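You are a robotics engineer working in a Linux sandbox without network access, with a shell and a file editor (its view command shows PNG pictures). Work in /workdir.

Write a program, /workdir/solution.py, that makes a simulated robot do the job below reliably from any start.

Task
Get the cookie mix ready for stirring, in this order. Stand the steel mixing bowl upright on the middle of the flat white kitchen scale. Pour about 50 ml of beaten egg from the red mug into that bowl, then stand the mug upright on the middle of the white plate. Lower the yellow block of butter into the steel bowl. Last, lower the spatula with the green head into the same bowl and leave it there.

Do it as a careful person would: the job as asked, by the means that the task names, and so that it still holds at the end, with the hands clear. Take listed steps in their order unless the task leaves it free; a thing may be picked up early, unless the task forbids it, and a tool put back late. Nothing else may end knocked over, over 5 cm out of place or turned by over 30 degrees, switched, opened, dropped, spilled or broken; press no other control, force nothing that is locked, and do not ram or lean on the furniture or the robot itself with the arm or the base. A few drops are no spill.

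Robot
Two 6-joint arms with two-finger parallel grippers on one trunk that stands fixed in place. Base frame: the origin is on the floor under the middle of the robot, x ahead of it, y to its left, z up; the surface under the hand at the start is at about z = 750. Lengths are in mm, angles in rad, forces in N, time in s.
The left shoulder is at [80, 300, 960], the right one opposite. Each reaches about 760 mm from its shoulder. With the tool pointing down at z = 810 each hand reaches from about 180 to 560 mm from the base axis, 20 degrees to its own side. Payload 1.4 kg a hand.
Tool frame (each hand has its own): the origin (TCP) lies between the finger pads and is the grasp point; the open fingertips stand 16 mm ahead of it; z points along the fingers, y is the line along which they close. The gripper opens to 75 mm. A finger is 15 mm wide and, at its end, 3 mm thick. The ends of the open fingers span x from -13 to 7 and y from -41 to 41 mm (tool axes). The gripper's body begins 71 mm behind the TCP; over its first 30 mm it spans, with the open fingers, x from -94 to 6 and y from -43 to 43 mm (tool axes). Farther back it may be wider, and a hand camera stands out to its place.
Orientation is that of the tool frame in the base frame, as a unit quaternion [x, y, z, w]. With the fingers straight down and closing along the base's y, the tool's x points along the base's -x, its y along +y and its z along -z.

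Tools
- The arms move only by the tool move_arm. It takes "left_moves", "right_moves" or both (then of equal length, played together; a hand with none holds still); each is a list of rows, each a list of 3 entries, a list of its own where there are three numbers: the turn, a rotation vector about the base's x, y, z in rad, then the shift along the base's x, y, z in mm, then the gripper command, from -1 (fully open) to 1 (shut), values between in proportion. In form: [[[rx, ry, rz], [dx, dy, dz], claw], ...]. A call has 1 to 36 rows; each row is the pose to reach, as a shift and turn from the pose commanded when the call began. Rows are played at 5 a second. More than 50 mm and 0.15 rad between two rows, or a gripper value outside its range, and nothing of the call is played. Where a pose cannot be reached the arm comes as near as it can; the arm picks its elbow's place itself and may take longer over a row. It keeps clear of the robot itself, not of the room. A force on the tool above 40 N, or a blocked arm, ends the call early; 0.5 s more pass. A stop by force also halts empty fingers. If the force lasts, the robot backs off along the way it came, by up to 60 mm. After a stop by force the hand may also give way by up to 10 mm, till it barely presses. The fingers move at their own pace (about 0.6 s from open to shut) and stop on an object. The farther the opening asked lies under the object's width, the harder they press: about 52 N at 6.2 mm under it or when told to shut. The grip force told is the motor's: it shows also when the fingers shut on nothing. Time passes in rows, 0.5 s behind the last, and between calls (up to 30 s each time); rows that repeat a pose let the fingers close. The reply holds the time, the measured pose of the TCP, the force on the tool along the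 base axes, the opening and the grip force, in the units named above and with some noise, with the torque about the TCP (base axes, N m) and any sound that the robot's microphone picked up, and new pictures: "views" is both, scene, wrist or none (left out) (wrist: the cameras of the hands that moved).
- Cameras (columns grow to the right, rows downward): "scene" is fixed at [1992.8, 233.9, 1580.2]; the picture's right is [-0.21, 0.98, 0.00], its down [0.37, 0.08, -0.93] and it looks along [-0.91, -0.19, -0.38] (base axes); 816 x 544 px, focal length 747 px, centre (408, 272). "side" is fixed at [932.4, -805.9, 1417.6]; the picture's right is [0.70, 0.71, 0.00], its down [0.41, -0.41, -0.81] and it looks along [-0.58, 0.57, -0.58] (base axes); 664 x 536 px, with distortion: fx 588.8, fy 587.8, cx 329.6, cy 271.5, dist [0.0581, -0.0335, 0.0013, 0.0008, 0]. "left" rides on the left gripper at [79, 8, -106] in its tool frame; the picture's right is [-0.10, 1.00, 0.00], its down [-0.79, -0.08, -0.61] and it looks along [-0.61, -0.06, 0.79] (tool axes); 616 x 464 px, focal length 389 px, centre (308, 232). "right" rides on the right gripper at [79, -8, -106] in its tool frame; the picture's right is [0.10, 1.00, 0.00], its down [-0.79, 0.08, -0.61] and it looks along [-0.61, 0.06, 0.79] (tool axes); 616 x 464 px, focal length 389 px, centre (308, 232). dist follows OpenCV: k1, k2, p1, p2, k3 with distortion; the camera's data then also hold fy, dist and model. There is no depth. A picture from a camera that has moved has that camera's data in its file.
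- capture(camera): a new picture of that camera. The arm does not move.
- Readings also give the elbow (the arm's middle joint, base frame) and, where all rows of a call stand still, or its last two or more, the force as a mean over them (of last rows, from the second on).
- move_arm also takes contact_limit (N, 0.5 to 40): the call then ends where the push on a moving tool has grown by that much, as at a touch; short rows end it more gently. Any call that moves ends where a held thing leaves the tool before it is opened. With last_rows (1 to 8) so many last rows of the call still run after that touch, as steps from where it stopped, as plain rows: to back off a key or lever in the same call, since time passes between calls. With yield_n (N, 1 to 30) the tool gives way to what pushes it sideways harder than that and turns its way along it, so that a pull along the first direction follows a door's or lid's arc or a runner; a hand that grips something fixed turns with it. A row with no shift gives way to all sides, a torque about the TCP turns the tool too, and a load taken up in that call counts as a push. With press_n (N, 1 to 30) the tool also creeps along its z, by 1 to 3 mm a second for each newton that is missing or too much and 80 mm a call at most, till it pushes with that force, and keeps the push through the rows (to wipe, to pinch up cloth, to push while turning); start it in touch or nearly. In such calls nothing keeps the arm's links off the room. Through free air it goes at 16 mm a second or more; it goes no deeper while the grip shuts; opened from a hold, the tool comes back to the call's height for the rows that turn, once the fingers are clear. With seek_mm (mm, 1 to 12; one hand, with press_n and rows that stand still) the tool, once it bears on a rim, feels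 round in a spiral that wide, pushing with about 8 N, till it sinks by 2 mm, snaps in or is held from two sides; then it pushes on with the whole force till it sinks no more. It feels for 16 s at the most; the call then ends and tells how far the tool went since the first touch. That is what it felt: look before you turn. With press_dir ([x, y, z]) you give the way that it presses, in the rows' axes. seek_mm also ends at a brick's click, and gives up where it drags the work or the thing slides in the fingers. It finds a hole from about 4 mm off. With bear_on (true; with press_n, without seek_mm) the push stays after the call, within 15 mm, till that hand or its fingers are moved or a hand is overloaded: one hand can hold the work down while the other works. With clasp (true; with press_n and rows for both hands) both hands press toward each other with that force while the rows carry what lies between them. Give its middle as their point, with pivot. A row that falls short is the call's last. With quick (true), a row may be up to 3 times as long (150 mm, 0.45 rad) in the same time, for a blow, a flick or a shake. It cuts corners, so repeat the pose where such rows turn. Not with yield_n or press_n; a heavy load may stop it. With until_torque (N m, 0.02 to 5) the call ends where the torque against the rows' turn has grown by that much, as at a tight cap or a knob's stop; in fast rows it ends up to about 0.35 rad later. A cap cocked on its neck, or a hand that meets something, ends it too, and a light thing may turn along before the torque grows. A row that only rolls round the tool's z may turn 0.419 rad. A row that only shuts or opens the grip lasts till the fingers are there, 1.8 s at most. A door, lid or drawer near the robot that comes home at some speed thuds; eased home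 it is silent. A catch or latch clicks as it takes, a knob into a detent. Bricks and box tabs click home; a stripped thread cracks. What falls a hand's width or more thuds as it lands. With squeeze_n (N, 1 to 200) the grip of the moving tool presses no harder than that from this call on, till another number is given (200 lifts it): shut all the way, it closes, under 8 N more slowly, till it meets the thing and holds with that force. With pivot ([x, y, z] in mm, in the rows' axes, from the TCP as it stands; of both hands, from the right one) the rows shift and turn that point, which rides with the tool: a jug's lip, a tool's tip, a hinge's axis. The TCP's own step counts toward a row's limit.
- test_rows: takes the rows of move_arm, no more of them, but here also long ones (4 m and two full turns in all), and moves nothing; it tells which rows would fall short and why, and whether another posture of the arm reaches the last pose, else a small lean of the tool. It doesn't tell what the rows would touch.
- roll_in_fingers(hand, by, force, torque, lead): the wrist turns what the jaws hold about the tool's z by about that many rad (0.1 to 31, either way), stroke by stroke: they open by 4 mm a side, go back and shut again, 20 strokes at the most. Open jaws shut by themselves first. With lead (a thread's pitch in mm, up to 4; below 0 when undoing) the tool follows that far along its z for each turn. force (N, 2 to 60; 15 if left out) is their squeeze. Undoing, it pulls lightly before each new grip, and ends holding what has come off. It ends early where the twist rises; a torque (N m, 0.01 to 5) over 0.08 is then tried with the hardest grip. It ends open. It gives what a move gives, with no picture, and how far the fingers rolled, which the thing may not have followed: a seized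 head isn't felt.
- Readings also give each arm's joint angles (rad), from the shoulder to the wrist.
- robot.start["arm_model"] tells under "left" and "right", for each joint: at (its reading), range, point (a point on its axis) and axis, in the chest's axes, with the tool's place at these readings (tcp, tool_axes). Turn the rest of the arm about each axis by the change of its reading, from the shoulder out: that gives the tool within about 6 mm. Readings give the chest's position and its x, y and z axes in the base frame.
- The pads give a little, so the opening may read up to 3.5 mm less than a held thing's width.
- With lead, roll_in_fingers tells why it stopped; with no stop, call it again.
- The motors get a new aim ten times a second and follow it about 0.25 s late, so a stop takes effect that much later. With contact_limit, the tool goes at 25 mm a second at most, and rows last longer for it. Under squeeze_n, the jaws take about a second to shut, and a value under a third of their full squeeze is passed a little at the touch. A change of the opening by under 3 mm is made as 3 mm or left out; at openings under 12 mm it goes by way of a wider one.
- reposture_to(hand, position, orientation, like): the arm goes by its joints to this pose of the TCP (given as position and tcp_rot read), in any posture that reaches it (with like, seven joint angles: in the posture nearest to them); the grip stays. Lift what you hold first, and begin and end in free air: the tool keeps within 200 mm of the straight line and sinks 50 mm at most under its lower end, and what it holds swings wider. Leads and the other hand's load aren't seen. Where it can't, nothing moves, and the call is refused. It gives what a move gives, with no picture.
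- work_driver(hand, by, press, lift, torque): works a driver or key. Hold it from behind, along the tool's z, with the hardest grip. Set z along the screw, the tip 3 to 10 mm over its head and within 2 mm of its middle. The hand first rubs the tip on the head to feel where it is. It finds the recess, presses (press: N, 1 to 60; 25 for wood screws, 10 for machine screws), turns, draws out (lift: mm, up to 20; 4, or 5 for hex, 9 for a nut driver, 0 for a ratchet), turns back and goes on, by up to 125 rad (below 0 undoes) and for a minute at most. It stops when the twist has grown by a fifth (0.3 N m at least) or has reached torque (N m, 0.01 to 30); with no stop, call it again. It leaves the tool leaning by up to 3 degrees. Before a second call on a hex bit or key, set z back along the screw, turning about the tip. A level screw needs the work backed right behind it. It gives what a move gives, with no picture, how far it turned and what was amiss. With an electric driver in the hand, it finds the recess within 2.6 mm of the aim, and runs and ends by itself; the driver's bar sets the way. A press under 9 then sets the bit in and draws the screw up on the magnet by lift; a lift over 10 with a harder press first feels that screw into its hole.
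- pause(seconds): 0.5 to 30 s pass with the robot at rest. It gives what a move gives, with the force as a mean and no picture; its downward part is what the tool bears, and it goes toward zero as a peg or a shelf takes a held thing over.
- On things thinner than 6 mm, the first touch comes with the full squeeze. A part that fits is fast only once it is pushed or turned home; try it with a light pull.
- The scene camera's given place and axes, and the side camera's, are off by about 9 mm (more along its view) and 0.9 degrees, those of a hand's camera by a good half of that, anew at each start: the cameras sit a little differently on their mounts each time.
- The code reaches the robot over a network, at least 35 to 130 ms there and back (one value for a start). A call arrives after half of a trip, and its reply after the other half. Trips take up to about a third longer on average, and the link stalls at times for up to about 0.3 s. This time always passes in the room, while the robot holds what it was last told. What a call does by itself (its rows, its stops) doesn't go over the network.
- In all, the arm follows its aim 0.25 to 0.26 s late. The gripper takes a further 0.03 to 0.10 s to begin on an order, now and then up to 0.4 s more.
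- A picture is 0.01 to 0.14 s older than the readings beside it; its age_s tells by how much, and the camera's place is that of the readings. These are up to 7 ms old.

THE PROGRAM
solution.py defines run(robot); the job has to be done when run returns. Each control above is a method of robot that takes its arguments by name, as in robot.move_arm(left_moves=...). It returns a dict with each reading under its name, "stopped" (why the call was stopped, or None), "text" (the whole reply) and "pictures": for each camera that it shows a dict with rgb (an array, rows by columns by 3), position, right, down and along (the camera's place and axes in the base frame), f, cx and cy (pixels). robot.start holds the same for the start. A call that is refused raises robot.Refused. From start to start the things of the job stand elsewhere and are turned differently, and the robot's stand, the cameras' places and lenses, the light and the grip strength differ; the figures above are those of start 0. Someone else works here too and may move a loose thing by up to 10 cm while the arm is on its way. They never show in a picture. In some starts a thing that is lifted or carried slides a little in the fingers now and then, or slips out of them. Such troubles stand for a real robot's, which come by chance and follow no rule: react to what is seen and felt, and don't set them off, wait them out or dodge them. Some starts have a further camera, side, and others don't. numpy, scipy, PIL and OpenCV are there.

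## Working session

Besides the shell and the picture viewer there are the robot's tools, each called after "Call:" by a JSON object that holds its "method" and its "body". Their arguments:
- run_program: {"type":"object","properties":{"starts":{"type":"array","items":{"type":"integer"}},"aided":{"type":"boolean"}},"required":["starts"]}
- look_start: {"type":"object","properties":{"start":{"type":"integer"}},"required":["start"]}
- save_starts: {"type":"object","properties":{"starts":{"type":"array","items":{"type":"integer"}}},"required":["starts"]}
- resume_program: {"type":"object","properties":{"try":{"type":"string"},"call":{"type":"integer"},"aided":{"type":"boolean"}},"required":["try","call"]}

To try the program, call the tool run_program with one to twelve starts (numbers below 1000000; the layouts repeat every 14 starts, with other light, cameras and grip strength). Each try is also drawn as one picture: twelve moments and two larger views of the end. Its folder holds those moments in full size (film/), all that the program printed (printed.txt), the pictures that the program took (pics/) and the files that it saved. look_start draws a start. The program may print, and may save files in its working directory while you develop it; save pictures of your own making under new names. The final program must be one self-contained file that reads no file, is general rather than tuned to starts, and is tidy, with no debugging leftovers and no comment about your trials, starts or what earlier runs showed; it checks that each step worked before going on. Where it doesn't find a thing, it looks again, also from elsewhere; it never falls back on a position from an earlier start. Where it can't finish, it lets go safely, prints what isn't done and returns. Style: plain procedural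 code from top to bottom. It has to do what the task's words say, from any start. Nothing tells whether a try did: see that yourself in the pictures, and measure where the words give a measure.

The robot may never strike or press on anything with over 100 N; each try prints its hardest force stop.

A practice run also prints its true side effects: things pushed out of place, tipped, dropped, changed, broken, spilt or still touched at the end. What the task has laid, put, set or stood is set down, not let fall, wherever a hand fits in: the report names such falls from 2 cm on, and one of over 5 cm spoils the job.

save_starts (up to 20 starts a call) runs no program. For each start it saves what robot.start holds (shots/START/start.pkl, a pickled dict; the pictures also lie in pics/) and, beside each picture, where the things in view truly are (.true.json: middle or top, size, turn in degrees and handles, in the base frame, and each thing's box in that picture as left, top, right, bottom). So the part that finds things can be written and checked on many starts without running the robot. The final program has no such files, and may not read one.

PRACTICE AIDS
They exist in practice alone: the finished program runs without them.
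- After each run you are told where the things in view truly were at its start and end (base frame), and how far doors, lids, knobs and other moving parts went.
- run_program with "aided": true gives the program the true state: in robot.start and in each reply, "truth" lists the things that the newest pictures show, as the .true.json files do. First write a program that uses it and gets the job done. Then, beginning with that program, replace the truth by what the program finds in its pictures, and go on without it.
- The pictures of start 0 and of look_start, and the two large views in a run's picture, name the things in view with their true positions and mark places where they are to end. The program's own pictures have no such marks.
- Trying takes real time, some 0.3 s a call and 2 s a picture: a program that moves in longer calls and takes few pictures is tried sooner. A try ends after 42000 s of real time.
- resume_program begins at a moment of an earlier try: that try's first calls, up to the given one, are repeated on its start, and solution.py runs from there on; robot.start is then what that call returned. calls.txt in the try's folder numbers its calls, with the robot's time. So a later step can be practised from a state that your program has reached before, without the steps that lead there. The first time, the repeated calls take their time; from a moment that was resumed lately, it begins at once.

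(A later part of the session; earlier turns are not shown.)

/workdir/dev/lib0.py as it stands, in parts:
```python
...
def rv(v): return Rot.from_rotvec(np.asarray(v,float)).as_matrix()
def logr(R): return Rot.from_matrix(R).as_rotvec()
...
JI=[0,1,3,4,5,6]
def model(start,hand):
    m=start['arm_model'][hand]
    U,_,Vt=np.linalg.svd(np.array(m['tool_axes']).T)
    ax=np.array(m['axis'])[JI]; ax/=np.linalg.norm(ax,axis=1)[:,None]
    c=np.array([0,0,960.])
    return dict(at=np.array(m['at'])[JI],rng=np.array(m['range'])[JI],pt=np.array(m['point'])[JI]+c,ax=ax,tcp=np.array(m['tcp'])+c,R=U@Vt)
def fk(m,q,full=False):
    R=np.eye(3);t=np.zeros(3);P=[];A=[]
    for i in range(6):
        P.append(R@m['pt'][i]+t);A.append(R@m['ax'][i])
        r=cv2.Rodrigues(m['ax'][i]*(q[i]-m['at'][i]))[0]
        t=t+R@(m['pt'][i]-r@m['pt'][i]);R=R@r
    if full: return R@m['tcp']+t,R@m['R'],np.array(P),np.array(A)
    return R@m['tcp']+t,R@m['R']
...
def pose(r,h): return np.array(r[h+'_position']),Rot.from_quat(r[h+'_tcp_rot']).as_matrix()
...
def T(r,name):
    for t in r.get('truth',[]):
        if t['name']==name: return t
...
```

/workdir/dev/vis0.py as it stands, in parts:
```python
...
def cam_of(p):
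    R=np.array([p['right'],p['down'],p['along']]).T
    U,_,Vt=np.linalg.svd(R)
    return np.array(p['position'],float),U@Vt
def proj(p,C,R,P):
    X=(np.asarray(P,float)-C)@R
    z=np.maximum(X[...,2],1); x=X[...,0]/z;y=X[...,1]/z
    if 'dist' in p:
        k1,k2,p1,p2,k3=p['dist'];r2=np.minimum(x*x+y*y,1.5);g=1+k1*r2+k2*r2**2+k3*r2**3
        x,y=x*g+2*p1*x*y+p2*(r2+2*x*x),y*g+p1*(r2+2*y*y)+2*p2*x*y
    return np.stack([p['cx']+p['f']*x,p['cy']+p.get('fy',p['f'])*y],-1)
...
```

View /workdir/tmp/m4.png

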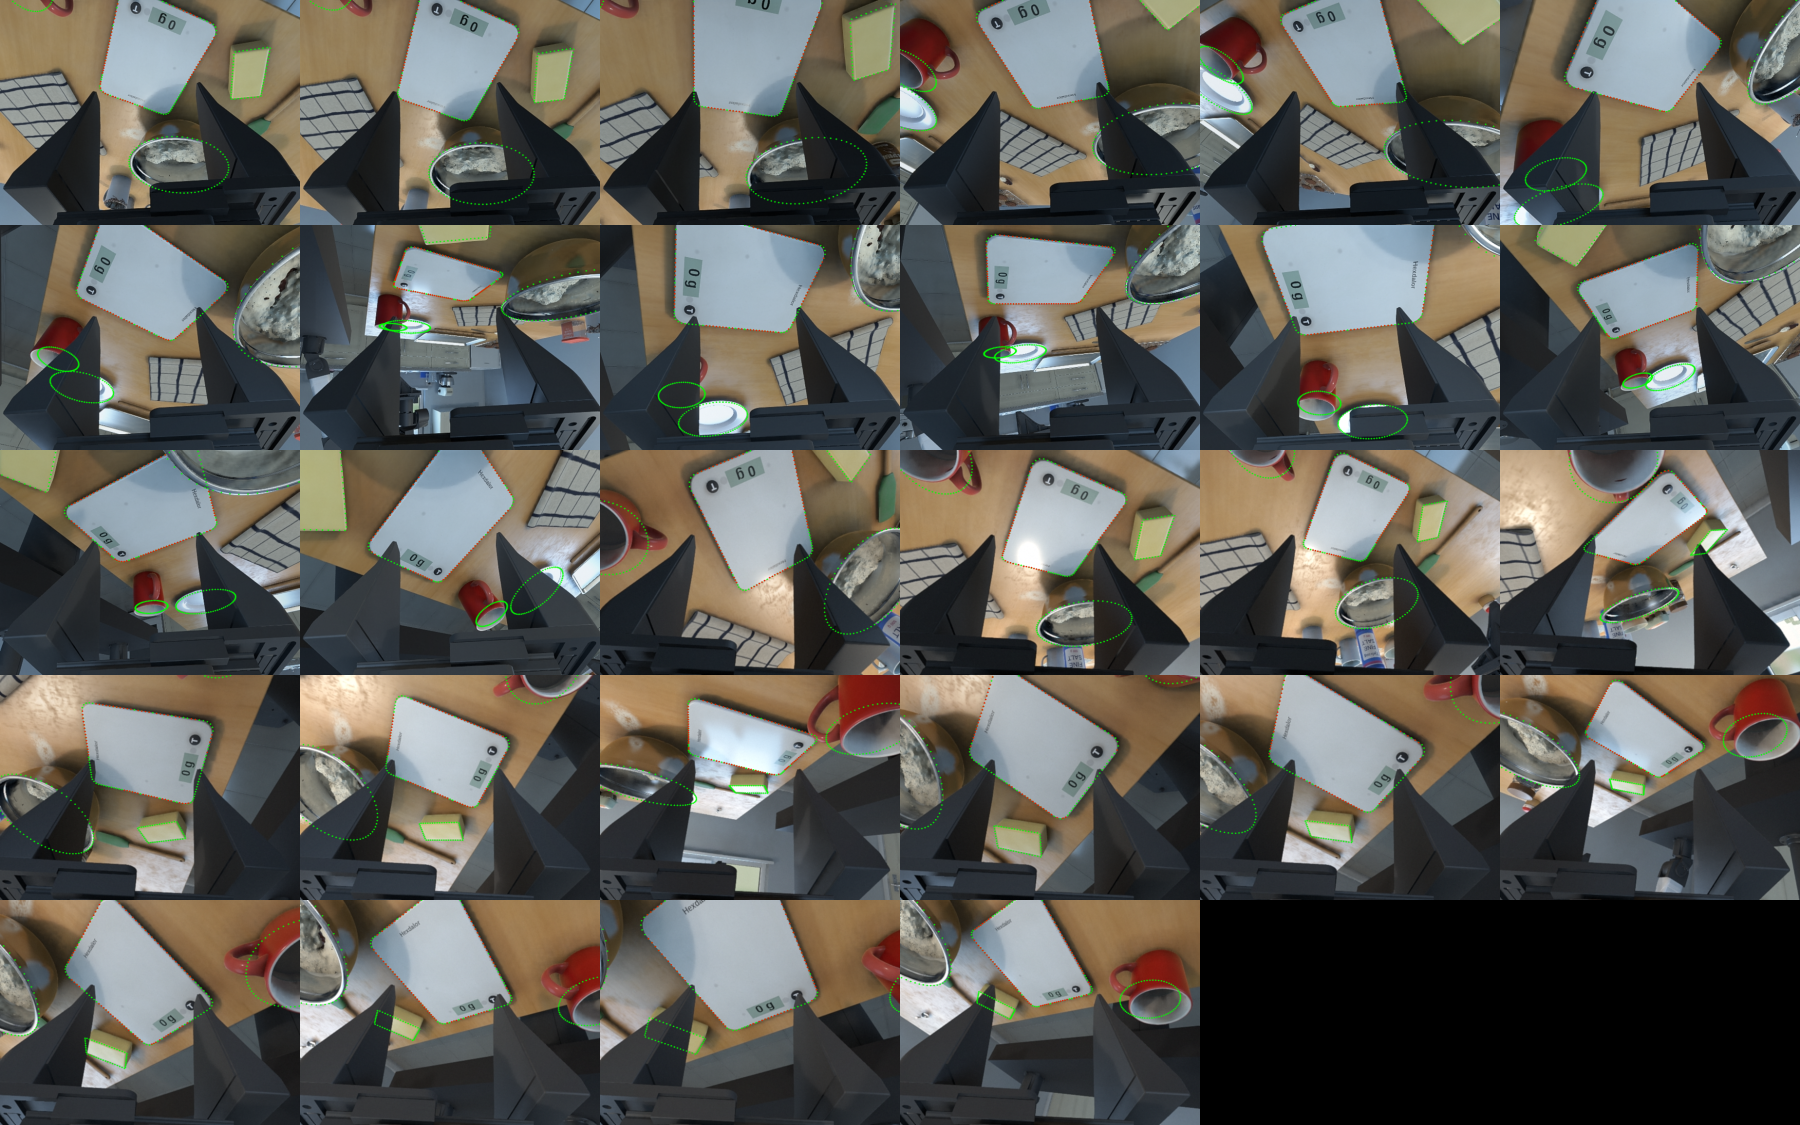

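```bash
cd /workdir; cat > tmp/t4.py <<'E'
import sys; sys.path.insert(0,'dev')
from vis0 import *
np.set_printoptions(precision=2,suppress=True,linewidth=180)
D=pickle.load(open('tmp/cal.pkl','rb'))
def torques(m,q):
    p,R,P,A=fk(m,q,True)
    pts=[(2,(P[1]+P[2])/2,1.0),(3,(P[2]+P[3])/2,1.0),(4,(P[3]+P[4])/2,0.45),(6,p+R@[-40,0,-110],1.0)]
    return np.array([sum(np.cross(c-P[j],[0,0,-9.81e-3*ms])@A[j] for k,c,ms in pts if k>j) for j in range(6)])
for s in (0,4,9,21):
  for h in ('left','right'):
    V=[d for d in D if d['s']==s and d['h']==h and d['ok'].sum()>55]
    m=model(V[0]['start'],h)
    for d in V:
        d['q']=np.array(d['r'][h+'_joint angles'])[JI]; d['tau']=torques(m,d['q'])
        d['p0'],d['R0']=pose(d['r'],h); C0,Rc=cam_of(d['p']); d['cp']=d['R0'].T@(C0-d['p0']); d['cR']=d['R0'].T@Rc
        d['f0']=fk(m,d['q'])
    def cams(x,d):
        p,R=fk(m,d['q']+np.radians(x[:6]+np.r_[0,x[12:16],0]*d['tau']))
        p=p-d['f0'][0]+d['p0'];R=R@d['f0'][1].T@d['R0']
        return p+R@(d['cp']+x[6:9]),R@d['cR']@rv(np.radians(x[9:12]))
    for sg in (1e-6,3):
        def res(x):
            o=[]
            for d in V:
                C,R=cams(x,d); o.append(((proj(d['p'],C,R,d['cv']['scale'])-d['e'])*d['n']).sum(1)[d['ok']])
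            return np.r_[np.concatenate(o),x[:6]/3,x[6:9]/3,x[9:12]/0.4,x[12:16]/sg]
        r=least_squares(res,np.zeros(16),loss='soft_l1'); x=r.x
        er=np.array([np.r_[cams(x,d)[0]-d['C'],np.degrees(logr(cams(x,d)[1]@d['R'].T))] for d in V])
        print(s,h,len(V),'rms %.2f'%r.fun[:-16].std(),'dq',x[:6],'mount',x[6:9],x[9:12],'sag',x[12:16] if sg>1 else '', 'err',er.std(0) if sg<1 else '')
print(np.array([d['tau'] for d in V]))
print(np.array([np.r_[d['f0'][0]-d['p0'],d['cp']] for d in V])[:4])
E
python3 tmp/t4.py
```

```text
0 left 14 rms 2.54 dq [-1.05  0.05 -1.74  4.97  2.06 -1.51] mount [-6.12  3.66 11.85] [ 0.72 -0.37 -0.32] sag  err [6.12 1.61 2.81 0.26 0.75 0.26]
0 left 14 rms 1.59 dq [-1.37  4.12  4.26  4.28  1.71 -1.74] mount [-2.11  1.61  5.09] [0.13 0.01 0.21] sag [-0.31 -1.31  0.79 -2.83] err 
0 right 14 rms 1.64 dq [-1.97 -1.84  1.79  2.53 -0.38 -1.7 ] mount [-15.77   0.4   11.56] [ 1.54  0.03 -0.03] sag  err [6.24 3.41 1.8  0.52 0.95 0.36]
0 right 14 rms 1.21 dq [-1.72  2.21  3.88  3.92 -0.04 -1.6 ] mount [-9.89  1.82  8.07] [ 0.62 -0.15 -0.29] sag [-0.13 -1.07  1.43 -1.91] err 
4 left 13 rms 1.00 dq [-0.96 -0.31  0.27 -0.11 -1.52  0.08] mount [-4.76  0.59 -2.49] [-0.24  0.29  1.1 ] sag  err [2.99 3.06 2.79 0.56 0.53 0.15]
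4 left 13 rms 0.88 dq [-0.84 -0.23  3.02 -0.23 -1.39  0.01] mount [-5.46  0.24 -3.73] [-0.1   0.38  0.98] sag [ 0.03 -0.59  0.76 -0.43] err 
4 right 14 rms 1.60 dq [-2.12 -0.35  0.36  2.41 -1.66 -3.73] mount [-11.82   4.01   7.31] [ 1.22 -0.11 -0.77] sag  err [6.54 2.97 1.52 0.41 0.9  0.3 ]
4 right 14 rms 1.45 dq [-2.06  1.3  -2.59  2.59 -1.62 -3.87] mount [-12.1    4.34   0.77] [ 1.32 -0.23 -0.71] sag [-0.03  0.39 -0.09 -1.66] err 
9 left 14 rms 1.13 dq [-0.33  0.79 -1.01 -0.13 -0.77 -1.16] mount [-4.34 -1.53 -3.77] [0.91 0.84 0.42] sag  err [4.37 2.49 3.23 0.46 0.7  0.33]
9 left 14 rms 1.05 dq [-0.31 -0.08 -1.16 -1.37 -0.74 -1.15] mount [-6.41  1.16 -8.19] [1.19 0.45 0.13] sag [ 0.09  0.29 -0.24 -1.25] err 
9 right 13 rms 1.25 dq [ 0.64  0.83 -0.68 -0.16  2.12 -1.46] mount [-10.29   1.32  -1.53] [ 0.48 -0.88 -0.74] sag  err [4.21 1.77 2.95 0.31 0.66 0.33]
9 right 13 rms 1.18 dq [ 1.14 -0.21 -2.46 -0.87  2.63 -1.26] mount [-10.94  -0.16  -4.26] [ 0.62 -0.88 -0.36] sag [ 0.12  0.49  0.18 -1.48] err 
21 left 14 rms 1.80 dq [ 0.83  1.82 -0.97 -2.18 -0.29 -1.86] mount [  4.61   0.09 -15.07] [-0.77  0.34  0.62] sag  err [3.8  4.46 4.22 0.98 0.53 0.32]
21 left 14 rms 1.01 dq [ 0.86 -6.05  0.41 -3.52 -0.36 -2.24] mount [-3.29  0.63 -4.09] [0.55 0.47 0.12] sag [0.46 0.41 1.83 3.45] err 
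21 right 12 rms 1.37 dq [-0.69 -0.77  0.81  0.52 -0.53 -3.52] mount [-4.89  1.34 17.65] [0.42 0.19 0.12] sag  err [2.51 2.62 3.16 0.51 0.37 0.19]
21 right 12 rms 1.15 dq [-0.5   0.23 -3.37  0.86 -0.29 -3.53] mount [-6.84  0.94 12.04] [0.76 0.29 0.11] sag [-0.02  0.68 -0.51 -1.48] err 
[[ 0.    8.38  5.35  0.53  0.12 -0.01]
 [ 0.    6.39  5.35  0.65 -0.05 -0.  ]
 [ 0.    3.67  4.97  0.31  0.27 -0.01]
 [ 0.    4.58  5.25  0.54  0.04 -0.  ]
 [ 0.   10.16  5.18  0.38  0.08 -0.01]
 [ 0.    6.27  5.    0.36 -0.09  0.01]
 [ 0.    4.51  5.53  0.92  0.    0.01]
 [ 0.    8.01  5.16  0.46  0.25  0.01]
 [ 0.   10.22  5.24  0.42 -0.18  0.01]
 [ 0.    9.03  5.28  0.46 -0.23  0.02]
 [ 0.   10.59  5.22  0.43 -0.03  0.01]
 [ 0.    9.78  4.99  0.46 -0.14  0.01]]
[[   0.07   -0.4     0.28   78.76   -8.67 -106.22]
 [   0.52   -0.01    0.39   79.74   -9.12 -106.51]
 [   0.13    0.18    0.15   79.77   -8.76 -106.81]
 [   0.14   -0.13   -0.46   79.94   -8.89 -106.42]]
```

```bash
cd /workdir; cat > tmp/t5.py <<'E'
import sys; sys.path.insert(0,'dev')
from vis0 import *
import matplotlib
E
python3 tmp/t5.py 2>&1 | tail -1; cat > tmp/t5.py <<'E'
exec(open('tmp/t4.py').read().split('for s in (0,4')[0])
for s,h in ((0,'left'),(0,'right'),(4,'right'),(21,'left')):
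    V=[d for d in D if d['s']==s and d['h']==h]
    m=model(V[0]['start'],h)
    for i,d in enumerate(V):
        d['q']=np.array(d['r'][h+'_joint angles'])[JI]; d['tau']=torques(m,d['q'])
        d['p0'],d['R0']=pose(d['r'],h); C0,Rc=cam_of(d['p']); d['cp']=d['R0'].T@(C0-d['p0']); d['cR']=d['R0'].T@Rc
        d['f0']=fk(m,d['q'])
    def cams(x,dq,d):
        p,R=fk(m,d['q']+np.radians(dq))
        p=p-d['f0'][0]+d['p0'];R=R@d['f0'][1].T@d['R0']
        return p+R@(d['cp']+x[6:9]),R@d['cR']@rv(np.radians(x[9:12]))
    def res(x):
        o=[]
        for i,d in enumerate(V):
            C,R=cams(x,x[:6]+x[12+6*i:18+6*i],d); o.append(((proj(d['p'],C,R,d['cv']['scale'])-d['e'])*d['n']).sum(1)[d['ok']]/0.5)
        return np.r_[np.concatenate(o),x[:6]/3,x[6:9]/3,x[9:12]/0.4,(x[12:].reshape(-1,6)/[.3,.3,.3,.6,.6,.6]).ravel()]
    r=least_squares(res,np.zeros(12+6*len(V)),max_nfev=6); x=r.x
    print(s,h,x[:12])
    for i,d in enumerate(V):
        print('  ',x[:6]+x[12+6*i:18+6*i],'tau',d['tau'][1:],'q',d['q'],'dir',''.join('+' if v>0 else '-' for v in d['q']-V[i-1]['q']))
E
python3 tmp/t5.py
```

```text
ModuleNotFoundError: No module named 'matplotlib'
0 left [-0.14  3.15 -7.17  8.94  3.09 -1.02 -0.4   4.19 17.89 -0.37 -0.49 -0.55]
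   [-0.04  2.97 -6.48  9.33  3.22 -1.26] tau [ 3.58  5.35  0.59  0.18 -0.02] q [ 0.43 -0.23  2.2   0.78  1.23  0.25] dir --+--+
   [-0.06  3.39 -6.74  8.8   3.21 -0.88] tau [ 4.18  5.31  0.49  0.09 -0.01] q [ 0.58 -0.15  1.92  1.06  1.4   0.08] dir ++-++-
   [-0.37  3.07 -7.2   9.3   2.96 -1.08] tau [ 6.82  5.09  0.28  0.05 -0.  ] q [0.69 0.23 1.68 1.07 1.5  0.14] dir ++-+++
   [-0.85  3.14 -7.19  8.94  2.2  -1.43] tau [ 8.08  4.94  0.12 -0.14  0.01] q [1.   0.42 1.44 1.23 1.86 0.47] dir ++-+++
   [ 1.06  3.08 -7.17  8.4   3.95 -0.27] tau [ 1.8   5.16  0.36  0.3  -0.01] q [-0.14 -0.46  2.38  1.    0.92 -0.95] dir --+---
   [ 0.53  3.56 -6.77  8.26  3.64 -0.61] tau [ 2.89  5.37  0.56  0.13 -0.  ] q [ 0.37 -0.33  2.07  1.04  1.28 -0.56] dir ++-+++
   [ 0.9   3.19 -7.45  8.92  3.83 -0.21] tau [ 4.43  5.21  0.39  0.14 -0.  ] q [ 0.3  -0.1   1.94  1.06  1.25 -0.76] dir -+-+--
   [ 0.4   3.58 -7.23  8.49  3.39 -0.32] tau [5.14 5.13 0.36 0.   0.  ] q [ 0.63  0.    1.66  1.27  1.53 -0.53] dir ++-+++
   [-0.25  3.13 -7.    9.12  3.03 -0.7 ] tau [ 8.05  4.93  0.12 -0.2   0.01] q [ 1.03  0.42  1.46  1.21  1.93 -0.23] dir ++--++
   [-0.7   2.84 -7.01  9.27  2.85 -1.73] tau [6.12 5.28 0.55 0.07 0.01] q [ 0.56  0.11  1.9   0.81  1.37 -1.54] dir --+---
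   [-0.3   3.28 -8.67  9.06  2.96 -0.57] tau [8.78 5.   0.18 0.09 0.  ] q [ 0.48  0.52  1.23  1.33  1.33 -1.67] dir -+-+--
   [-0.41  3.24 -6.87  8.8   2.75 -1.59] tau [ 5.41  5.36  0.54 -0.17  0.01] q [ 0.9   0.01  1.84  0.96  1.84 -1.43] dir +-+-++
   [-0.98  3.03 -7.62  9.41  2.68 -1.8 ] tau [7.44 5.17 0.41 0.07 0.01] q [ 0.6   0.3   1.67  0.94  1.36 -1.77] dir -+----
   [-0.94  2.58 -7.07  9.48  2.73 -1.85] tau [ 7.63  5.07  0.37 -0.15  0.01] q [ 0.95  0.34  1.7   0.9   1.78 -1.55] dir +++-++
0 right [-0.92  2.92 -3.4   5.13  0.75 -1.21 -5.72 -1.11  5.53  0.11  0.24  0.23]
   [-1.04  3.05 -2.92  4.98  0.9  -1.41] tau [ 4.98  5.31  0.65  0.07 -0.02] q [ 0.75 -0.04  2.12  0.65  1.49  1.25] dir --+--+
   [-0.33  2.76 -3.48  5.17  1.03 -0.64] tau [ 7.24  5.1   0.28  0.12 -0.01] q [ 0.54  0.28  1.58  1.11  1.35 -0.1 ] dir -+-+--
   [-0.78  2.68 -3.62  5.08  1.01 -0.77] tau [ 8.55  4.91  0.09  0.05 -0.  ] q [ 0.65  0.5   1.26  1.36  1.48 -0.1 ] dir ++-++-
   [-0.28  3.   -3.15  4.84  1.03 -0.57] tau [ 5.2   5.18  0.36  0.07 -0.  ] q [ 0.54  0.    1.79  1.13  1.41 -0.28] dir --+---
   [-1.09  3.17 -3.2   4.99  0.63 -1.42] tau [ 5.2   5.2   0.41 -0.    0.  ] q [ 0.71  0.    1.68  1.21  1.56 -0.23] dir +--+++
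   [-0.4   2.65 -4.14  5.37  1.1  -0.52] tau [ 9.44  4.91  0.09  0.13 -0.01] q [ 0.54  0.63  1.17  1.31  1.3  -0.47] dir -+-+--
   [-0.3   2.94 -3.66  5.35  1.02 -0.61] tau [ 7.35  5.07  0.29  0.12 -0.01] q [ 0.51  0.3   1.64  1.03  1.31 -0.51] dir --+-+-
   [-1.67  2.91 -3.14  5.07  0.65 -1.94] tau [ 6.98  5.05  0.22 -0.18  0.01] q [ 0.96  0.26  1.56  1.2   1.87 -0.64] dir +--++-
   [-1.23  3.06 -3.5   5.28  0.06 -1.71] tau [6.37 5.12 0.38 0.16 0.  ] q [ 0.33  0.16  1.83  0.93  1.2  -1.26] dir --+---
   [-0.54  3.12 -3.88  5.34  0.75 -0.67] tau [6.46 5.18 0.35 0.05 0.01] q [ 0.46  0.17  1.62  1.15  1.41 -1.27] dir ++-++-
   [-1.43  2.89 -3.45  5.41  0.52 -1.78] tau [ 7.46  5.15  0.36 -0.07  0.01] q [ 0.78  0.31  1.64  0.99  1.64 -1.03] dir +++-++
   [-1.37  2.97 -2.89  4.86  0.25 -1.96] tau [ 5.52  5.28  0.59 -0.09  0.01] q [ 0.78  0.03  2.01  0.73  1.69 -1.17] dir +-+-+-
   [-1.19  2.76 -3.62  5.41  1.09 -1.19] tau [ 8.88  4.98  0.16 -0.19  0.01] q [ 0.91  0.54  1.25  1.29  1.85 -1.26] dir ++-++-
   [-1.22  2.95 -2.98  4.92  0.5  -1.85] tau [ 6.04  5.32  0.5  -0.16  0.01] q [ 0.87  0.09  1.72  1.03  1.81 -1.56] dir --+---
4 right [-0.64  3.04 -4.08  4.75 -0.06 -3.06 -1.98  0.71  2.57 -0.2   0.03 -0.09]
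   [-1.03  3.02 -4.16  4.81 -0.36 -3.45] tau [ 8.29  5.17  0.38  0.24 -0.01] q [0.65 0.42 1.52 0.98 1.18 1.15] dir +-+--+
   [-1.32  3.45 -3.98  4.56 -0.54 -3.46] tau [ 8.33  5.15  0.34  0.01 -0.  ] q [0.95 0.43 1.31 1.21 1.59 0.69] dir ++-++-
   [-0.29  3.36 -4.1   4.36 -0.06 -2.83] tau [ 7.8   4.97  0.35  0.09 -0.01] q [0.79 0.38 1.14 1.41 1.43 0.52] dir ---+--
   [ 0.61  2.96 -4.21  4.87  0.64 -2.41] tau [ 5.52  5.23  0.53  0.22 -0.01] q [ 0.51  0.04  2.    0.74  1.12 -0.08] dir --+---
   [-1.09  3.27 -3.92  4.8  -0.25 -3.29] tau [ 8.5   5.18  0.36 -0.13  0.01] q [ 1.02  0.45  1.34  1.14  1.78 -0.5 ] dir ++-++-
   [-0.98  3.25 -3.99  4.68 -0.19 -3.26] tau [ 8.81  5.04  0.29 -0.16  0.01] q [ 1.03  0.52  1.12  1.34  1.82 -0.73] dir ++-++-
   [ 0.21  2.7  -4.52  4.92  0.35 -2.22] tau [7.8  5.15 0.4  0.23 0.  ] q [ 0.42  0.35  1.62  0.93  1.06 -1.29] dir --+---
   [-0.83  3.21 -3.7   5.07  0.18 -3.14] tau [ 9.36  5.09  0.27 -0.24  0.02] q [ 1.18  0.59  1.27  1.12  1.98 -0.73] dir ++-+++
   [-0.86  2.93 -3.58  4.81 -0.2  -3.53] tau [ 8.67  5.26  0.46 -0.08  0.01] q [ 0.94  0.46  1.45  0.95  1.67 -0.95] dir --+---
   [ 0.    2.95 -4.67  4.64  0.19 -2.26] tau [8.42 5.12 0.36 0.16 0.01] q [ 0.48  0.45  1.2   1.3   1.21 -1.56] dir ---+--
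   [-1.07  2.69 -3.28  4.81 -0.28 -3.71] tau [ 7.64  5.31  0.59 -0.08  0.01] q [ 0.91  0.31  1.71  0.75  1.67 -1.24] dir +-+-++
   [-0.73  2.92 -4.35  4.92 -0.14 -3.29] tau [9.7  5.21 0.41 0.05 0.01] q [ 0.73  0.63  1.09  1.2   1.41 -1.68] dir -+-+--
   [-1.19  2.88 -4.34  4.79 -0.21 -3.36] tau [10.99  4.99  0.23 -0.02  0.  ] q [ 0.91  0.9   0.75  1.39  1.54 -1.57] dir ++-+++
   [-0.43  3.02 -4.42  4.68 -0.01 -2.68] tau [8.61 5.19 0.39 0.14 0.01] q [ 0.55  0.46  1.23  1.23  1.25 -1.88] dir --+---
21 left [ 1.67 -2.45  2.77 -3.78  0.64 -1.05 -1.5  -0.12 -6.99  0.16  0.27  0.23]
   [ 2.02 -3.08  2.64 -3.34  0.62 -0.72] tau [ 4.2   5.06  0.42  0.07 -0.01] q [ 0.61 -0.11  1.65  1.36  1.5   1.2 ] dir +-++-+
   [ 1.61 -2.88  3.05 -3.94  1.11 -1.25] tau [ 6.82  4.99  0.17  0.19 -0.01] q [0.22 0.24 1.57 1.25 1.25 0.55] dir -+----
   [ 1.04 -2.75  2.89 -3.96  0.72 -1.91] tau [ 5.95  5.    0.38  0.21 -0.02] q [0.2  0.12 1.98 0.8  1.21 0.43] dir --+---
   [ 2.   -2.93  2.68 -3.45  0.84 -0.74] tau [ 4.46  5.26  0.47 -0.03 -0.  ] q [ 0.58 -0.1   2.03  0.92  1.64  0.23] dir +-+++-
   [ 1.2  -1.91  2.26 -3.43 -0.37 -1.17] tau [ 7.29  4.85  0.03 -0.21  0.01] q [0.96 0.33 1.48 1.36 2.   0.62] dir ++-+++
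   [ 2.16 -2.61  2.74 -3.53  0.35 -0.8 ] tau [ 5.27  5.09  0.26 -0.15  0.01] q [0.79 0.02 1.78 1.19 1.87 0.18] dir --+---
   [ 2.   -3.34  2.11 -3.27  1.48 -1.08] tau [ 4.6   5.13  0.37  0.22 -0.01] q [-0.03 -0.07  2.04  0.94  1.1  -0.73] dir --+---
   [ 1.57 -2.28  3.15 -4.18  1.22 -1.12] tau [ 9.12  4.86  0.03  0.08 -0.01] q [ 0.34  0.59  1.23  1.33  1.4  -0.38] dir ++-+++
   [ 1.42 -2.2   3.13 -4.28  0.73 -1.31] tau [ 8.13  4.9   0.14  0.02 -0.  ] q [ 0.43  0.44  1.53  1.11  1.52 -0.36] dir +-+-++
   [ 1.59 -2.23  2.87 -3.94  0.35 -1.13] tau [ 6.93  5.02  0.2  -0.12  0.01] q [ 0.64  0.25  1.59  1.2   1.77 -0.26] dir +-++++
   [ 1.54 -2.03  2.63 -3.89  0.26 -1.  ] tau [ 6.69  4.93  0.28 -0.21  0.02] q [ 0.76  0.23  1.85  0.89  1.94 -0.46] dir +-+-+-
   [ 1.94 -2.08  2.59 -3.71  0.57 -0.56] tau [ 6.    5.09  0.33 -0.22  0.02] q [ 0.77  0.12  1.85  0.97  1.94 -0.73] dir +--++-
   [ 1.84 -2.15  3.01 -4.16  0.88 -1.07] tau [ 8.68  4.95  0.12  0.02 -0.  ] q [ 0.35  0.51  1.28  1.31  1.47 -1.24] dir -+-+--
   [ 1.53 -1.88  3.12 -4.07  0.19 -0.89] tau [ 9.12  4.93  0.11 -0.14  0.  ] q [ 0.6   0.58  1.22  1.32  1.76 -1.53] dir ++-++-
```

```bash
cd /workdir; cat > tmp/t6.py <<'E'
exec(open('tmp/t4.py').read().split('for s in (0,4')[0])
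for s,h in ((0,'left'),(4,'right'),(21,'left'),(9,'left')):
    V=[d for d in D if d['s']==s and d['h']==h]
    m=model(V[0]['start'],h); print(s,h)
    for i,d in enumerate(V):
        d['q']=np.array(d['r'][h+'_joint angles'])[JI]
        d['p0'],d['R0']=pose(d['r'],h); C0,Rc=cam_of(d['p']); d['cp']=d['R0'].T@(C0-d['p0']); d['cR']=d['R0'].T@Rc
        dR=d['R']@Rc.T; dp=d['C']-dR@(C0-d['p0'])-d['p0']
        print('  dp',dp.round(1),'w',np.degrees(logr(dR)).round(1),'p',d['p0'].round(0),'q',d['q'],d['ok'].sum())
E
python3 tmp/t6.py
```

```text
0 left
  dp [ 1.5  7.6 -8.4] w [4.3 3.1 0.2] p [265. 133. 950.] q [ 0.43 -0.23  2.2   0.78  1.23  0.25] 72
  dp [ 2.6 11.1 -6. ] w [4.6 2.5 0.2] p [264. 128. 993.] q [ 0.58 -0.15  1.92  1.06  1.4   0.08] 88
  dp [ 5.3 14.1 -2.2] w [ 4.8  2.2 -0.3] p [301.  78. 950.] q [0.69 0.23 1.68 1.07 1.5  0.14] 73
  dp [13.  19.5  0.6] w [ 4.7  1.2 -0.6] p [272.  18. 947.] q [1.   0.42 1.44 1.23 1.86 0.47] 93
  dp [ 0.3 -4.3  0.7] w [ 2.6  4.6 -0.4] p [249. 255. 941.] q [-0.14 -0.46  2.38  1.    0.92 -0.95] 87
  dp [ 1.5  4.9 -3.7] w [4.4 3.4 0.2] p [271. 192. 990.] q [ 0.37 -0.33  2.07  1.04  1.28 -0.56] 88
  dp [1.8 3.4 2.2] w [ 4.7  3.8 -0.5] p [311. 197. 973.] q [ 0.3  -0.1   1.94  1.06  1.25 -0.76] 84
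  dp [5.  8.8 0.8] w [ 5.3  2.6 -0.2] p [ 300.  146. 1019.] q [ 0.63  0.    1.66  1.27  1.53 -0.53] 83
  dp [12.8 15.5  2.6] w [ 5.5  0.7 -0.3] p [298.  37. 954.] q [ 1.03  0.42  1.46  1.21  1.93 -0.23] 84
  dp [ 7.9  6.6 -4.8] w [ 5.3  3.3 -0.3] p [383. 111. 940.] q [ 0.56  0.11  1.9   0.81  1.37 -1.54] 82
  dp [ 7.   4.9 -3.2] w [ 4.6  3.6 -1. ] p [436. 106. 960.] q [ 0.48  0.52  1.23  1.33  1.33 -1.67] 86
  dp [12.8  7.9 -1.4] w [ 6.3  1.9 -0.1] p [ 340.   87. 1001.] q [ 0.9   0.01  1.84  0.96  1.84 -1.43] 91
  dp [ 8.8  7.6 -5.4] w [ 5.1  3.2 -0.5] p [402.  74. 933.] q [ 0.6   0.3   1.67  0.94  1.36 -1.77] 79
  dp [14.2 11.9 -1.4] w [ 5.9  1.6 -0.2] p [357.  22. 929.] q [ 0.95  0.34  1.7   0.9   1.78 -1.55] 83
4 right
  dp [ 6.7 -5.3 -4.3] w [-1.9  1.7  2.2] p [324.  27. 958.] q [0.65 0.42 1.52 0.98 1.18 1.15] 73
  dp [ 7.9 -7.2 -6.6] w [-3.4  2.3  2.3] p [271.  37. 976.] q [0.95 0.43 1.31 1.21 1.59 0.69] 75
  dp [ 4.4 -0.1 -3. ] w [-3.1  2.1  2.5] p [ 288.   -4. 1040.] q [0.79 0.38 1.14 1.41 1.43 0.52] 82
  dp [ 0.7  3.8 -0.2] w [-2.3  1.3  2.3] p [299. -87. 939.] q [ 0.51  0.04  2.    0.74  1.12 -0.08] 97
  dp [ 5.5 -5.6 -6.8] w [-4.   2.2  2.3] p [316.  11. 968.] q [ 1.02  0.45  1.34  1.14  1.78 -0.5 ] 62
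  dp [ 5.2 -4.9 -6.6] w [-4.   2.4  2.4] p [ 329.   10. 1004.] q [ 1.03  0.52  1.12  1.34  1.82 -0.73] 79
  dp [-0.7  3.6  0.8] w [-1.4  1.4  2. ] p [411. -95. 930.] q [ 0.42  0.35  1.62  0.93  1.06 -1.29] 89
  dp [ 3.5 -7.7 -9.5] w [-4.9  1.4  2.2] p [306.  54. 949.] q [ 1.18  0.59  1.27  1.12  1.98 -0.73] 63
  dp [ 0.8 -5.4 -8.6] w [-3.6  1.7  2.6] p [355.  17. 937.] q [ 0.94  0.46  1.45  0.95  1.67 -0.95] 68
  dp [-1.1  2.5 -1.4] w [-1.5  1.8  2.2] p [ 434.  -86. 1000.] q [ 0.48  0.45  1.2   1.3   1.21 -1.56] 94
  dp [ 1.5 -5.7 -8.8] w [-3.8  1.8  2.6] p [364.  -5. 935.] q [ 0.91  0.31  1.71  0.75  1.67 -1.24] 75
  dp [-0.1 -4.  -6.5] w [-2.3  2.1  2.7] p [431.  13. 959.] q [ 0.73  0.63  1.09  1.2   1.41 -1.68] 75
  dp [ 2.8 -8.9 -7.5] w [-2.5  2.4  2.4] p [397.  71. 923.] q [ 0.91  0.9   0.75  1.39  1.54 -1.57] 67
  dp [-0.3 -0.5 -4.8] w [-1.6  2.1  2.3] p [440. -52. 987.] q [ 0.55  0.46  1.23  1.23  1.25 -1.88] 86
21 left
  dp [-7.1 -5.7  8. ] w [-0.8 -3.5 -2.5] p [ 255.  100. 1058.] q [ 0.61 -0.11  1.65  1.36  1.5   1.2 ] 68
  dp [-2.  3.  2.] w [-0.7 -4.5 -2.6] p [353. 160. 989.] q [0.22 0.24 1.57 1.25 1.25 0.55] 56
  dp [0.2 2.5 4.4] w [-0.1 -4.6 -2.5] p [348. 165. 923.] q [0.2  0.12 1.98 0.8  1.21 0.43] 56
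  dp [-2.9 -6.3  8.9] w [-0.7 -3.6 -2.3] p [290. 153. 950.] q [ 0.58 -0.1   2.03  0.92  1.64  0.23] 77
  dp [ -3.5 -12.3   5.9] w [-1.4 -1.  -2. ] p [279.  68. 978.] q [0.96 0.33 1.48 1.36 2.   0.62] 87
  dp [ -5.1 -10.1   6.8] w [-1.4 -2.6 -2.7] p [280. 137. 987.] q [0.79 0.02 1.78 1.19 1.87 0.18] 87
  dp [ 3.2 -2.2 13.1] w [ 2.3 -4.9 -2.5] p [333. 259. 946.] q [-0.03 -0.07  2.04  0.94  1.1  -0.73] 83
  dp [ 2.2 -6.4  5.1] w [ 0.  -4.3 -2.5] p [410. 162. 936.] q [ 0.34  0.59  1.23  1.33  1.4  -0.38] 71
  dp [ 1.9 -6.9  5.2] w [-0.5 -3.9 -2.6] p [385. 159. 917.] q [ 0.43  0.44  1.53  1.11  1.52 -0.36] 67
  dp [-0.9 -9.5  5.9] w [-1.3 -3.  -2.6] p [343. 144. 970.] q [ 0.64  0.25  1.59  1.2   1.77 -0.26] 85
  dp [ -2.7 -11.5   7.6] w [-1.2 -2.5 -2.3] p [347. 135. 924.] q [ 0.76  0.23  1.85  0.89  1.94 -0.46] 71
  dp [ -3.9 -13.4   8.3] w [-1.  -2.7 -2.3] p [345. 147. 961.] q [ 0.77  0.12  1.85  0.97  1.94 -0.73] 87
  dp [  2.1 -12.2   8.3] w [-0.2 -4.1 -2.8] p [439. 186. 951.] q [ 0.35  0.51  1.28  1.31  1.47 -1.24] 86
  dp [ -2.1 -14.3   6.1] w [-1.6 -2.7 -2.5] p [448. 125. 954.] q [ 0.6   0.58  1.22  1.32  1.76 -1.53] 83
9 left
  dp [-2.6 -2.9 -0.2] w [ 0.1 -1.1 -0. ] p [280.  36. 978.] q [0.75 0.34 1.44 1.36 1.56 1.15] 59
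  dp [-1.5 -3.8  0.8] w [ 0.6 -1.9 -0.3] p [306.  89. 926.] q [0.66 0.39 1.57 1.19 1.49 0.07] 71
  dp [ 1.2 -5.1  9.3] w [ 1.1 -2.7 -0. ] p [264. 314. 996.] q [-0.23 -0.31  2.01  1.39  1.11 -1.56] 85
  dp [ 0.9 -5.4  6.4] w [ 0.5 -2.4  0.1] p [307. 189. 954.] q [ 0.4  -0.17  2.07  0.98  1.3  -1.13] 86
  dp [-1.8 -5.9  5.4] w [ 0.2 -2.5  0.2] p [293. 167. 936.] q [ 0.58 -0.32  2.31  0.73  1.44 -1.12] 73
  dp [ 4.2 -5.6  8.9] w [ 0.7 -2.1 -0.4] p [322. 232. 925.] q [ 0.11 -0.18  2.23  0.89  1.08 -1.6 ] 80
  dp [ 6.4 -6.1  7.5] w [ 0.6 -2.  -0.2] p [365. 228. 977.] q [ 0.14  0.11  1.71  1.29  1.14 -1.66] 80
  dp [-4.1 -6.3 -0.1] w [-0.4 -1.6 -0.2] p [248.  84. 989.] q [ 1.19  0.05  1.83  1.17  2.   -0.71] 76
  dp [-0.9 -6.8  4.4] w [ 0.1 -2.  -0.3] p [318. 145. 946.] q [ 0.71 -0.03  2.02  0.93  1.64 -1.14] 86
  dp [ 1.9 -7.3  7.1] w [ 0.2 -1.9 -0.5] p [334. 187. 953.] q [ 0.43 -0.16  2.1   0.91  1.38 -1.51] 86
  dp [-0.7 -6.1  0.9] w [-0.3 -1.4 -0.2] p [303.  69. 947.] q [ 0.99  0.26  1.71  1.12  1.8  -1.05] 76
  dp [ 6.3 -6.9  7.1] w [ 0.3 -1.8 -0.6] p [372. 224. 960.] q [ 0.17  0.02  1.89  1.1   1.2  -1.84] 79
  dp [ 1.7 -6.3  7.7] w [ 0.2 -2.  -0.2] p [349. 176. 951.] q [ 0.39 -0.12  2.08  0.9   1.29 -1.82] 82
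  dp [ 0.4 -5.5  0.1] w [-1.2 -1.1 -0.2] p [338.  55. 964.] q [ 0.92  0.35  1.52  1.26  1.74 -1.57] 75
```

```bash
cd /workdir; cat > tmp/t7.py <<'E'
exec(open('tmp/t4.py').read().split('for s in (0,4')[0])
def skew(v): return np.array([[0,-v[2],v[1]],[v[2],0,-v[0]],[-v[1],v[0],0]])
def frames(m,q):
    R=np.eye(3);t=np.zeros(3);F=[]
    for i in range(6):
        F.append((R@m['pt'][i]+t,R.copy(),R@m['ax'][i]))
        r=cv2.Rodrigues(m['ax'][i]*(q[i]-m['at'][i]))[0]
        t=t+R@(m['pt'][i]-r@m['pt'][i]);R=R@r
    return F,R@m['tcp']+t,R@m['R']
def tw(P,a,C): # world twist (deg about a through P) -> camera delta [rot deg, trans mm]
    return np.r_[a,np.cross(np.radians(a),C-P)]
def basis(m,d):
    F,p,R=frames(m,d['q']); C=cam_of(d['p'])[0]; B={}
    tau=torques(m,d['q'])
    for j in range(6):
        P,Rl,a=F[j]
        B[f'off{j}']=[tw(P,a,C)]
        B[f'gain{j}']=[tw(P,a,C)*(d['q'][j]-m['at'][j])]
        B[f'tau{j}']=[tw(P,a,C)*tau[j]]
        B[f'play{j}']=[tw(P,a,C)*np.tanh(tau[j]/0.05)]
        B[f'link{j}']=[tw(P,Rl[:,k],C) for k in range(3)]
        B[f'lt{j}']=[np.r_[0,0,0,Rl[:,k]] for k in range(3)]
        B[f'tcprot{j}']=[tw(p,Rl[:,k],C) for k in range(3)]
    B['mountr']=[tw(C,R[:,k],C) for k in range(3)]
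    B['mountt']=[np.r_[0,0,0,R[:,k]] for k in range(3)]
    B['toolr']=[tw(p,R[:,k],C) for k in range(3)]
    return B
S=[]
for s in (0,4,9,21):
  for h in ('left','right'):
    V=[d for d in D if d['s']==s and d['h']==h and d['ok'].sum()>55]; m=model(V[0]['start'],h); rows=[]
    for d in V:
        d['q']=np.array(d['r'][h+'_joint angles'])[JI]; C0,Rc=cam_of(d['p'])
        y=np.r_[np.degrees(logr(d['R']@Rc.T)),d['C']-C0]
        f=lambda x:((proj(d['p'],d['C']+x[3:],rv(np.radians(x[:3]))@d['R'],d['cv']['scale'])-d['e'])*d['n']).sum(1)[d['ok']]
        J=np.array([(f(np.eye(6)[k]*0.01)-f(np.zeros(6)))/0.01 for k in range(6)]).T
        cov=np.linalg.inv(J.T@J)*1.0**2
        rows.append((y,cov,basis(m,d)))
    S.append(rows)
names=list(S[0][0][2])
K=[{n:(lambda B:B@B.T)(np.vstack([np.array(r[2][n]).T for r in rows])) for n in names} for rows in S]
from scipy.linalg import block_diag
from scipy.optimize import minimize
Y=[np.concatenate([r[0] for r in rows]) for rows in S]; N=[block_diag(*[r[1] for r in rows]) for rows in S]
for k,rows in zip(K,S):
    k['nr']=np.diag(np.tile([1,1,1,0,0,0.],len(rows)));k['nt']=np.diag(np.tile([0,0,0,1,1,1.],len(rows)))
names+=['nr','nt']
def nll(l,use):
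    t=0;g=np.zeros(len(use))
    for k,y,n in zip(K,Y,N):
        C=n+sum(np.exp(2*a)*k[u] for a,u in zip(l,use)); Ci=np.linalg.inv(C); al=Ci@y
        t+=0.5*y@al+0.5*np.linalg.slogdet(C)[1]; W=Ci-np.outer(al,al)
        g+=[np.exp(2*a)*(W*k[u]).sum() for a,u in zip(l,use)]
    return t,g
def fit(use):
    r=minimize(nll,np.zeros(len(use))-0.5,args=(use,),jac=True,method='L-BFGS-B',bounds=[(-6,3.5)]*len(use))
    print(round(r.fun,1),{u:round(float(np.exp(a)),2) for a,u in zip(r.x,use) if np.exp(a)>0.02})
base=['mountr','mountt','nr','nt']+[f'off{j}' for j in range(6)]
fit(base)
for g in ('gain','tau','play','link','lt','tcprot'): fit(base+[f'{g}{j}' for j in range(6)])
fit(names)
E
python3 tmp/t7.py
```

```text
490.4 {'mountr': 0.39, 'mountt': 6.31, 'nr': 0.21, 'nt': 2.44, 'off0': 0.87, 'off1': 1.96, 'off2': 3.17, 'off3': 4.36, 'off4': 1.6, 'off5': 1.82}
421.0 {'mountr': 0.44, 'mountt': 6.14, 'nr': 0.16, 'nt': 1.72, 'off0': 0.88, 'off1': 2.05, 'off2': 3.57, 'off3': 4.62, 'off4': 1.48, 'off5': 1.84, 'gain0': 0.54, 'gain1': 1.14, 'gain3': 1.15, 'gain4': 0.7, 'gain5': 0.07}
437.5 {'mountr': 0.41, 'mountt': 6.62, 'nr': 0.16, 'nt': 1.97, 'off0': 0.94, 'off1': 2.81, 'off2': 3.37, 'off3': 4.31, 'off4': 1.59, 'off5': 1.82, 'tau0': 0.61, 'tau1': 0.18, 'tau3': 1.28, 'tau4': 1.14}
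477.8 {'mountr': 0.39, 'mountt': 6.35, 'nr': 0.18, 'nt': 2.47, 'off0': 0.85, 'off1': 1.36, 'off2': 2.24, 'off3': 1.83, 'off4': 1.56, 'off5': 1.82, 'play0': 0.61, 'play1': 1.36, 'play2': 2.24, 'play3': 3.63, 'play4': 0.19}
245.0 {'mountr': 0.33, 'mountt': 7.53, 'nr': 0.04, 'nt': 1.12, 'off1': 0.81, 'off2': 0.45, 'off3': 5.26, 'off5': 1.85, 'link0': 1.06, 'link1': 0.27, 'link2': 0.24, 'link3': 0.17, 'link4': 4.87}
173.7 {'mountr': 0.33, 'mountt': 3.21, 'nr': 0.11, 'nt': 0.58, 'off0': 1.17, 'off1': 0.94, 'off2': 0.31, 'off3': 2.91, 'off4': 1.67, 'off5': 2.67, 'lt0': 8.53, 'lt1': 3.17, 'lt4': 1.38, 'lt5': 5.89}
288.3 {'mountr': 0.34, 'mountt': 5.89, 'nr': 0.03, 'nt': 1.6, 'off0': 1.29, 'off1': 0.57, 'off2': 0.71, 'off3': 1.39, 'off4': 1.52, 'off5': 1.53, 'tcprot0': 0.98, 'tcprot1': 0.41, 'tcprot2': 0.32, 'tcprot4': 1.76, 'tcprot5': 0.24}
46.9 {'gain0': 0.34, 'tau0': 0.61, 'play0': 0.61, 'link0': 0.9, 'lt0': 8.48, 'off1': 0.46, 'play1': 0.46, 'link1': 0.19, 'lt1': 2.21, 'tau2': 0.03, 'link2': 0.14, 'lt2': 0.3, 'tcprot2': 0.14, 'off3': 2.82, 'gain3': 0.03, 'tau3': 0.39, 'off4': 1.17, 'play4': 0.12, 'tcprot4': 0.23, 'off5': 1.66, 'tau5': 0.04, 'lt5': 2.07, 'tcprot5': 0.05, 'mountr': 0.36, 'mountt': 3.09, 'nt': 0.54}
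```

Call:
{"method": "save_starts", "body": {"starts": [100,101,102,103,104,105,106,107,108,109,110,111,112,113,114,115,116,117,118,119]}}

```text
shots/100: start.pkl, pics/000_scene.true.json, pics/000_right.true.json, pics/000_left.true.json, pics/000_side.true.json
shots/101: start.pkl, pics/000_scene.true.json, pics/000_right.true.json, pics/000_left.true.json, pics/000_side.true.json
shots/102: start.pkl, pics/000_scene.true.json, pics/000_right.true.json, pics/000_left.true.json, pics/000_side.true.json
shots/103: start.pkl, pics/000_scene.true.json, pics/000_right.true.json, pics/000_left.true.json, pics/000_side.true.json
shots/104: start.pkl, pics/000_scene.true.json, pics/000_right.true.json, pics/000_left.true.json, pics/000_side.true.json
shots/105: start.pkl, pics/000_scene.true.json, pics/000_right.true.json, pics/000_left.true.json, pics/000_side.true.json
shots/106: start.pkl, pics/000_scene.true.json, pics/000_right.true.json, pics/000_left.true.json, pics/000_side.true.json
shots/107: start.pkl, pics/000_scene.true.json, pics/000_right.true.json, pics/000_left.true.json, pics/000_side.true.json
shots/108: start.pkl, pics/000_scene.true.json, pics/000_right.true.json, pics/000_left.true.json, pics/000_side.true.json
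shots/109: start.pkl, pics/000_scene.true.json, pics/000_right.true.json, pics/000_left.true.json, pics/000_side.true.json
shots/110: start.pkl, pics/000_scene.true.json, pics/000_right.true.json, pics/000_left.true.json, pics/000_side.true.json
shots/111: start.pkl, pics/000_scene.true.json, pics/000_right.true.json, pics/000_left.true.json, pics/000_side.true.json
shots/112: start.pkl, pics/000_scene.true.json, pics/000_right.true.json, pics/000_left.true.json, pics/000_side.true.json
shots/113: start.pkl, pics/000_scene.true.json, pics/000_right.true.json, pics/000_left.true.json, pics/000_side.true.json
shots/114: start.pkl, pics/000_scene.true.json, pics/000_right.true.json, pics/000_left.true.json, pics/000_side.true.json
shots/115: start.pkl, pics/000_scene.true.json, pics/000_right.true.json, pics/000_left.true.json, pics/000_side.true.json
shots/116: start.pkl, pics/000_scene.true.json, pics/000_right.true.json, pics/000_left.true.json, pics/000_side.true.json
shots/117: start.pkl, pics/000_scene.true.json, pics/000_right.true.json, pics/000_left.true.json, pics/000_side.true.json
shots/118: start.pkl, pics/000_scene.true.json, pics/000_right.true.json, pics/000_left.true.json, pics/000_side.true.json
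shots/119: start.pkl, pics/000_scene.true.json, pics/000_right.true.json, pics/000_left.true.json, pics/000_side.true.json
```

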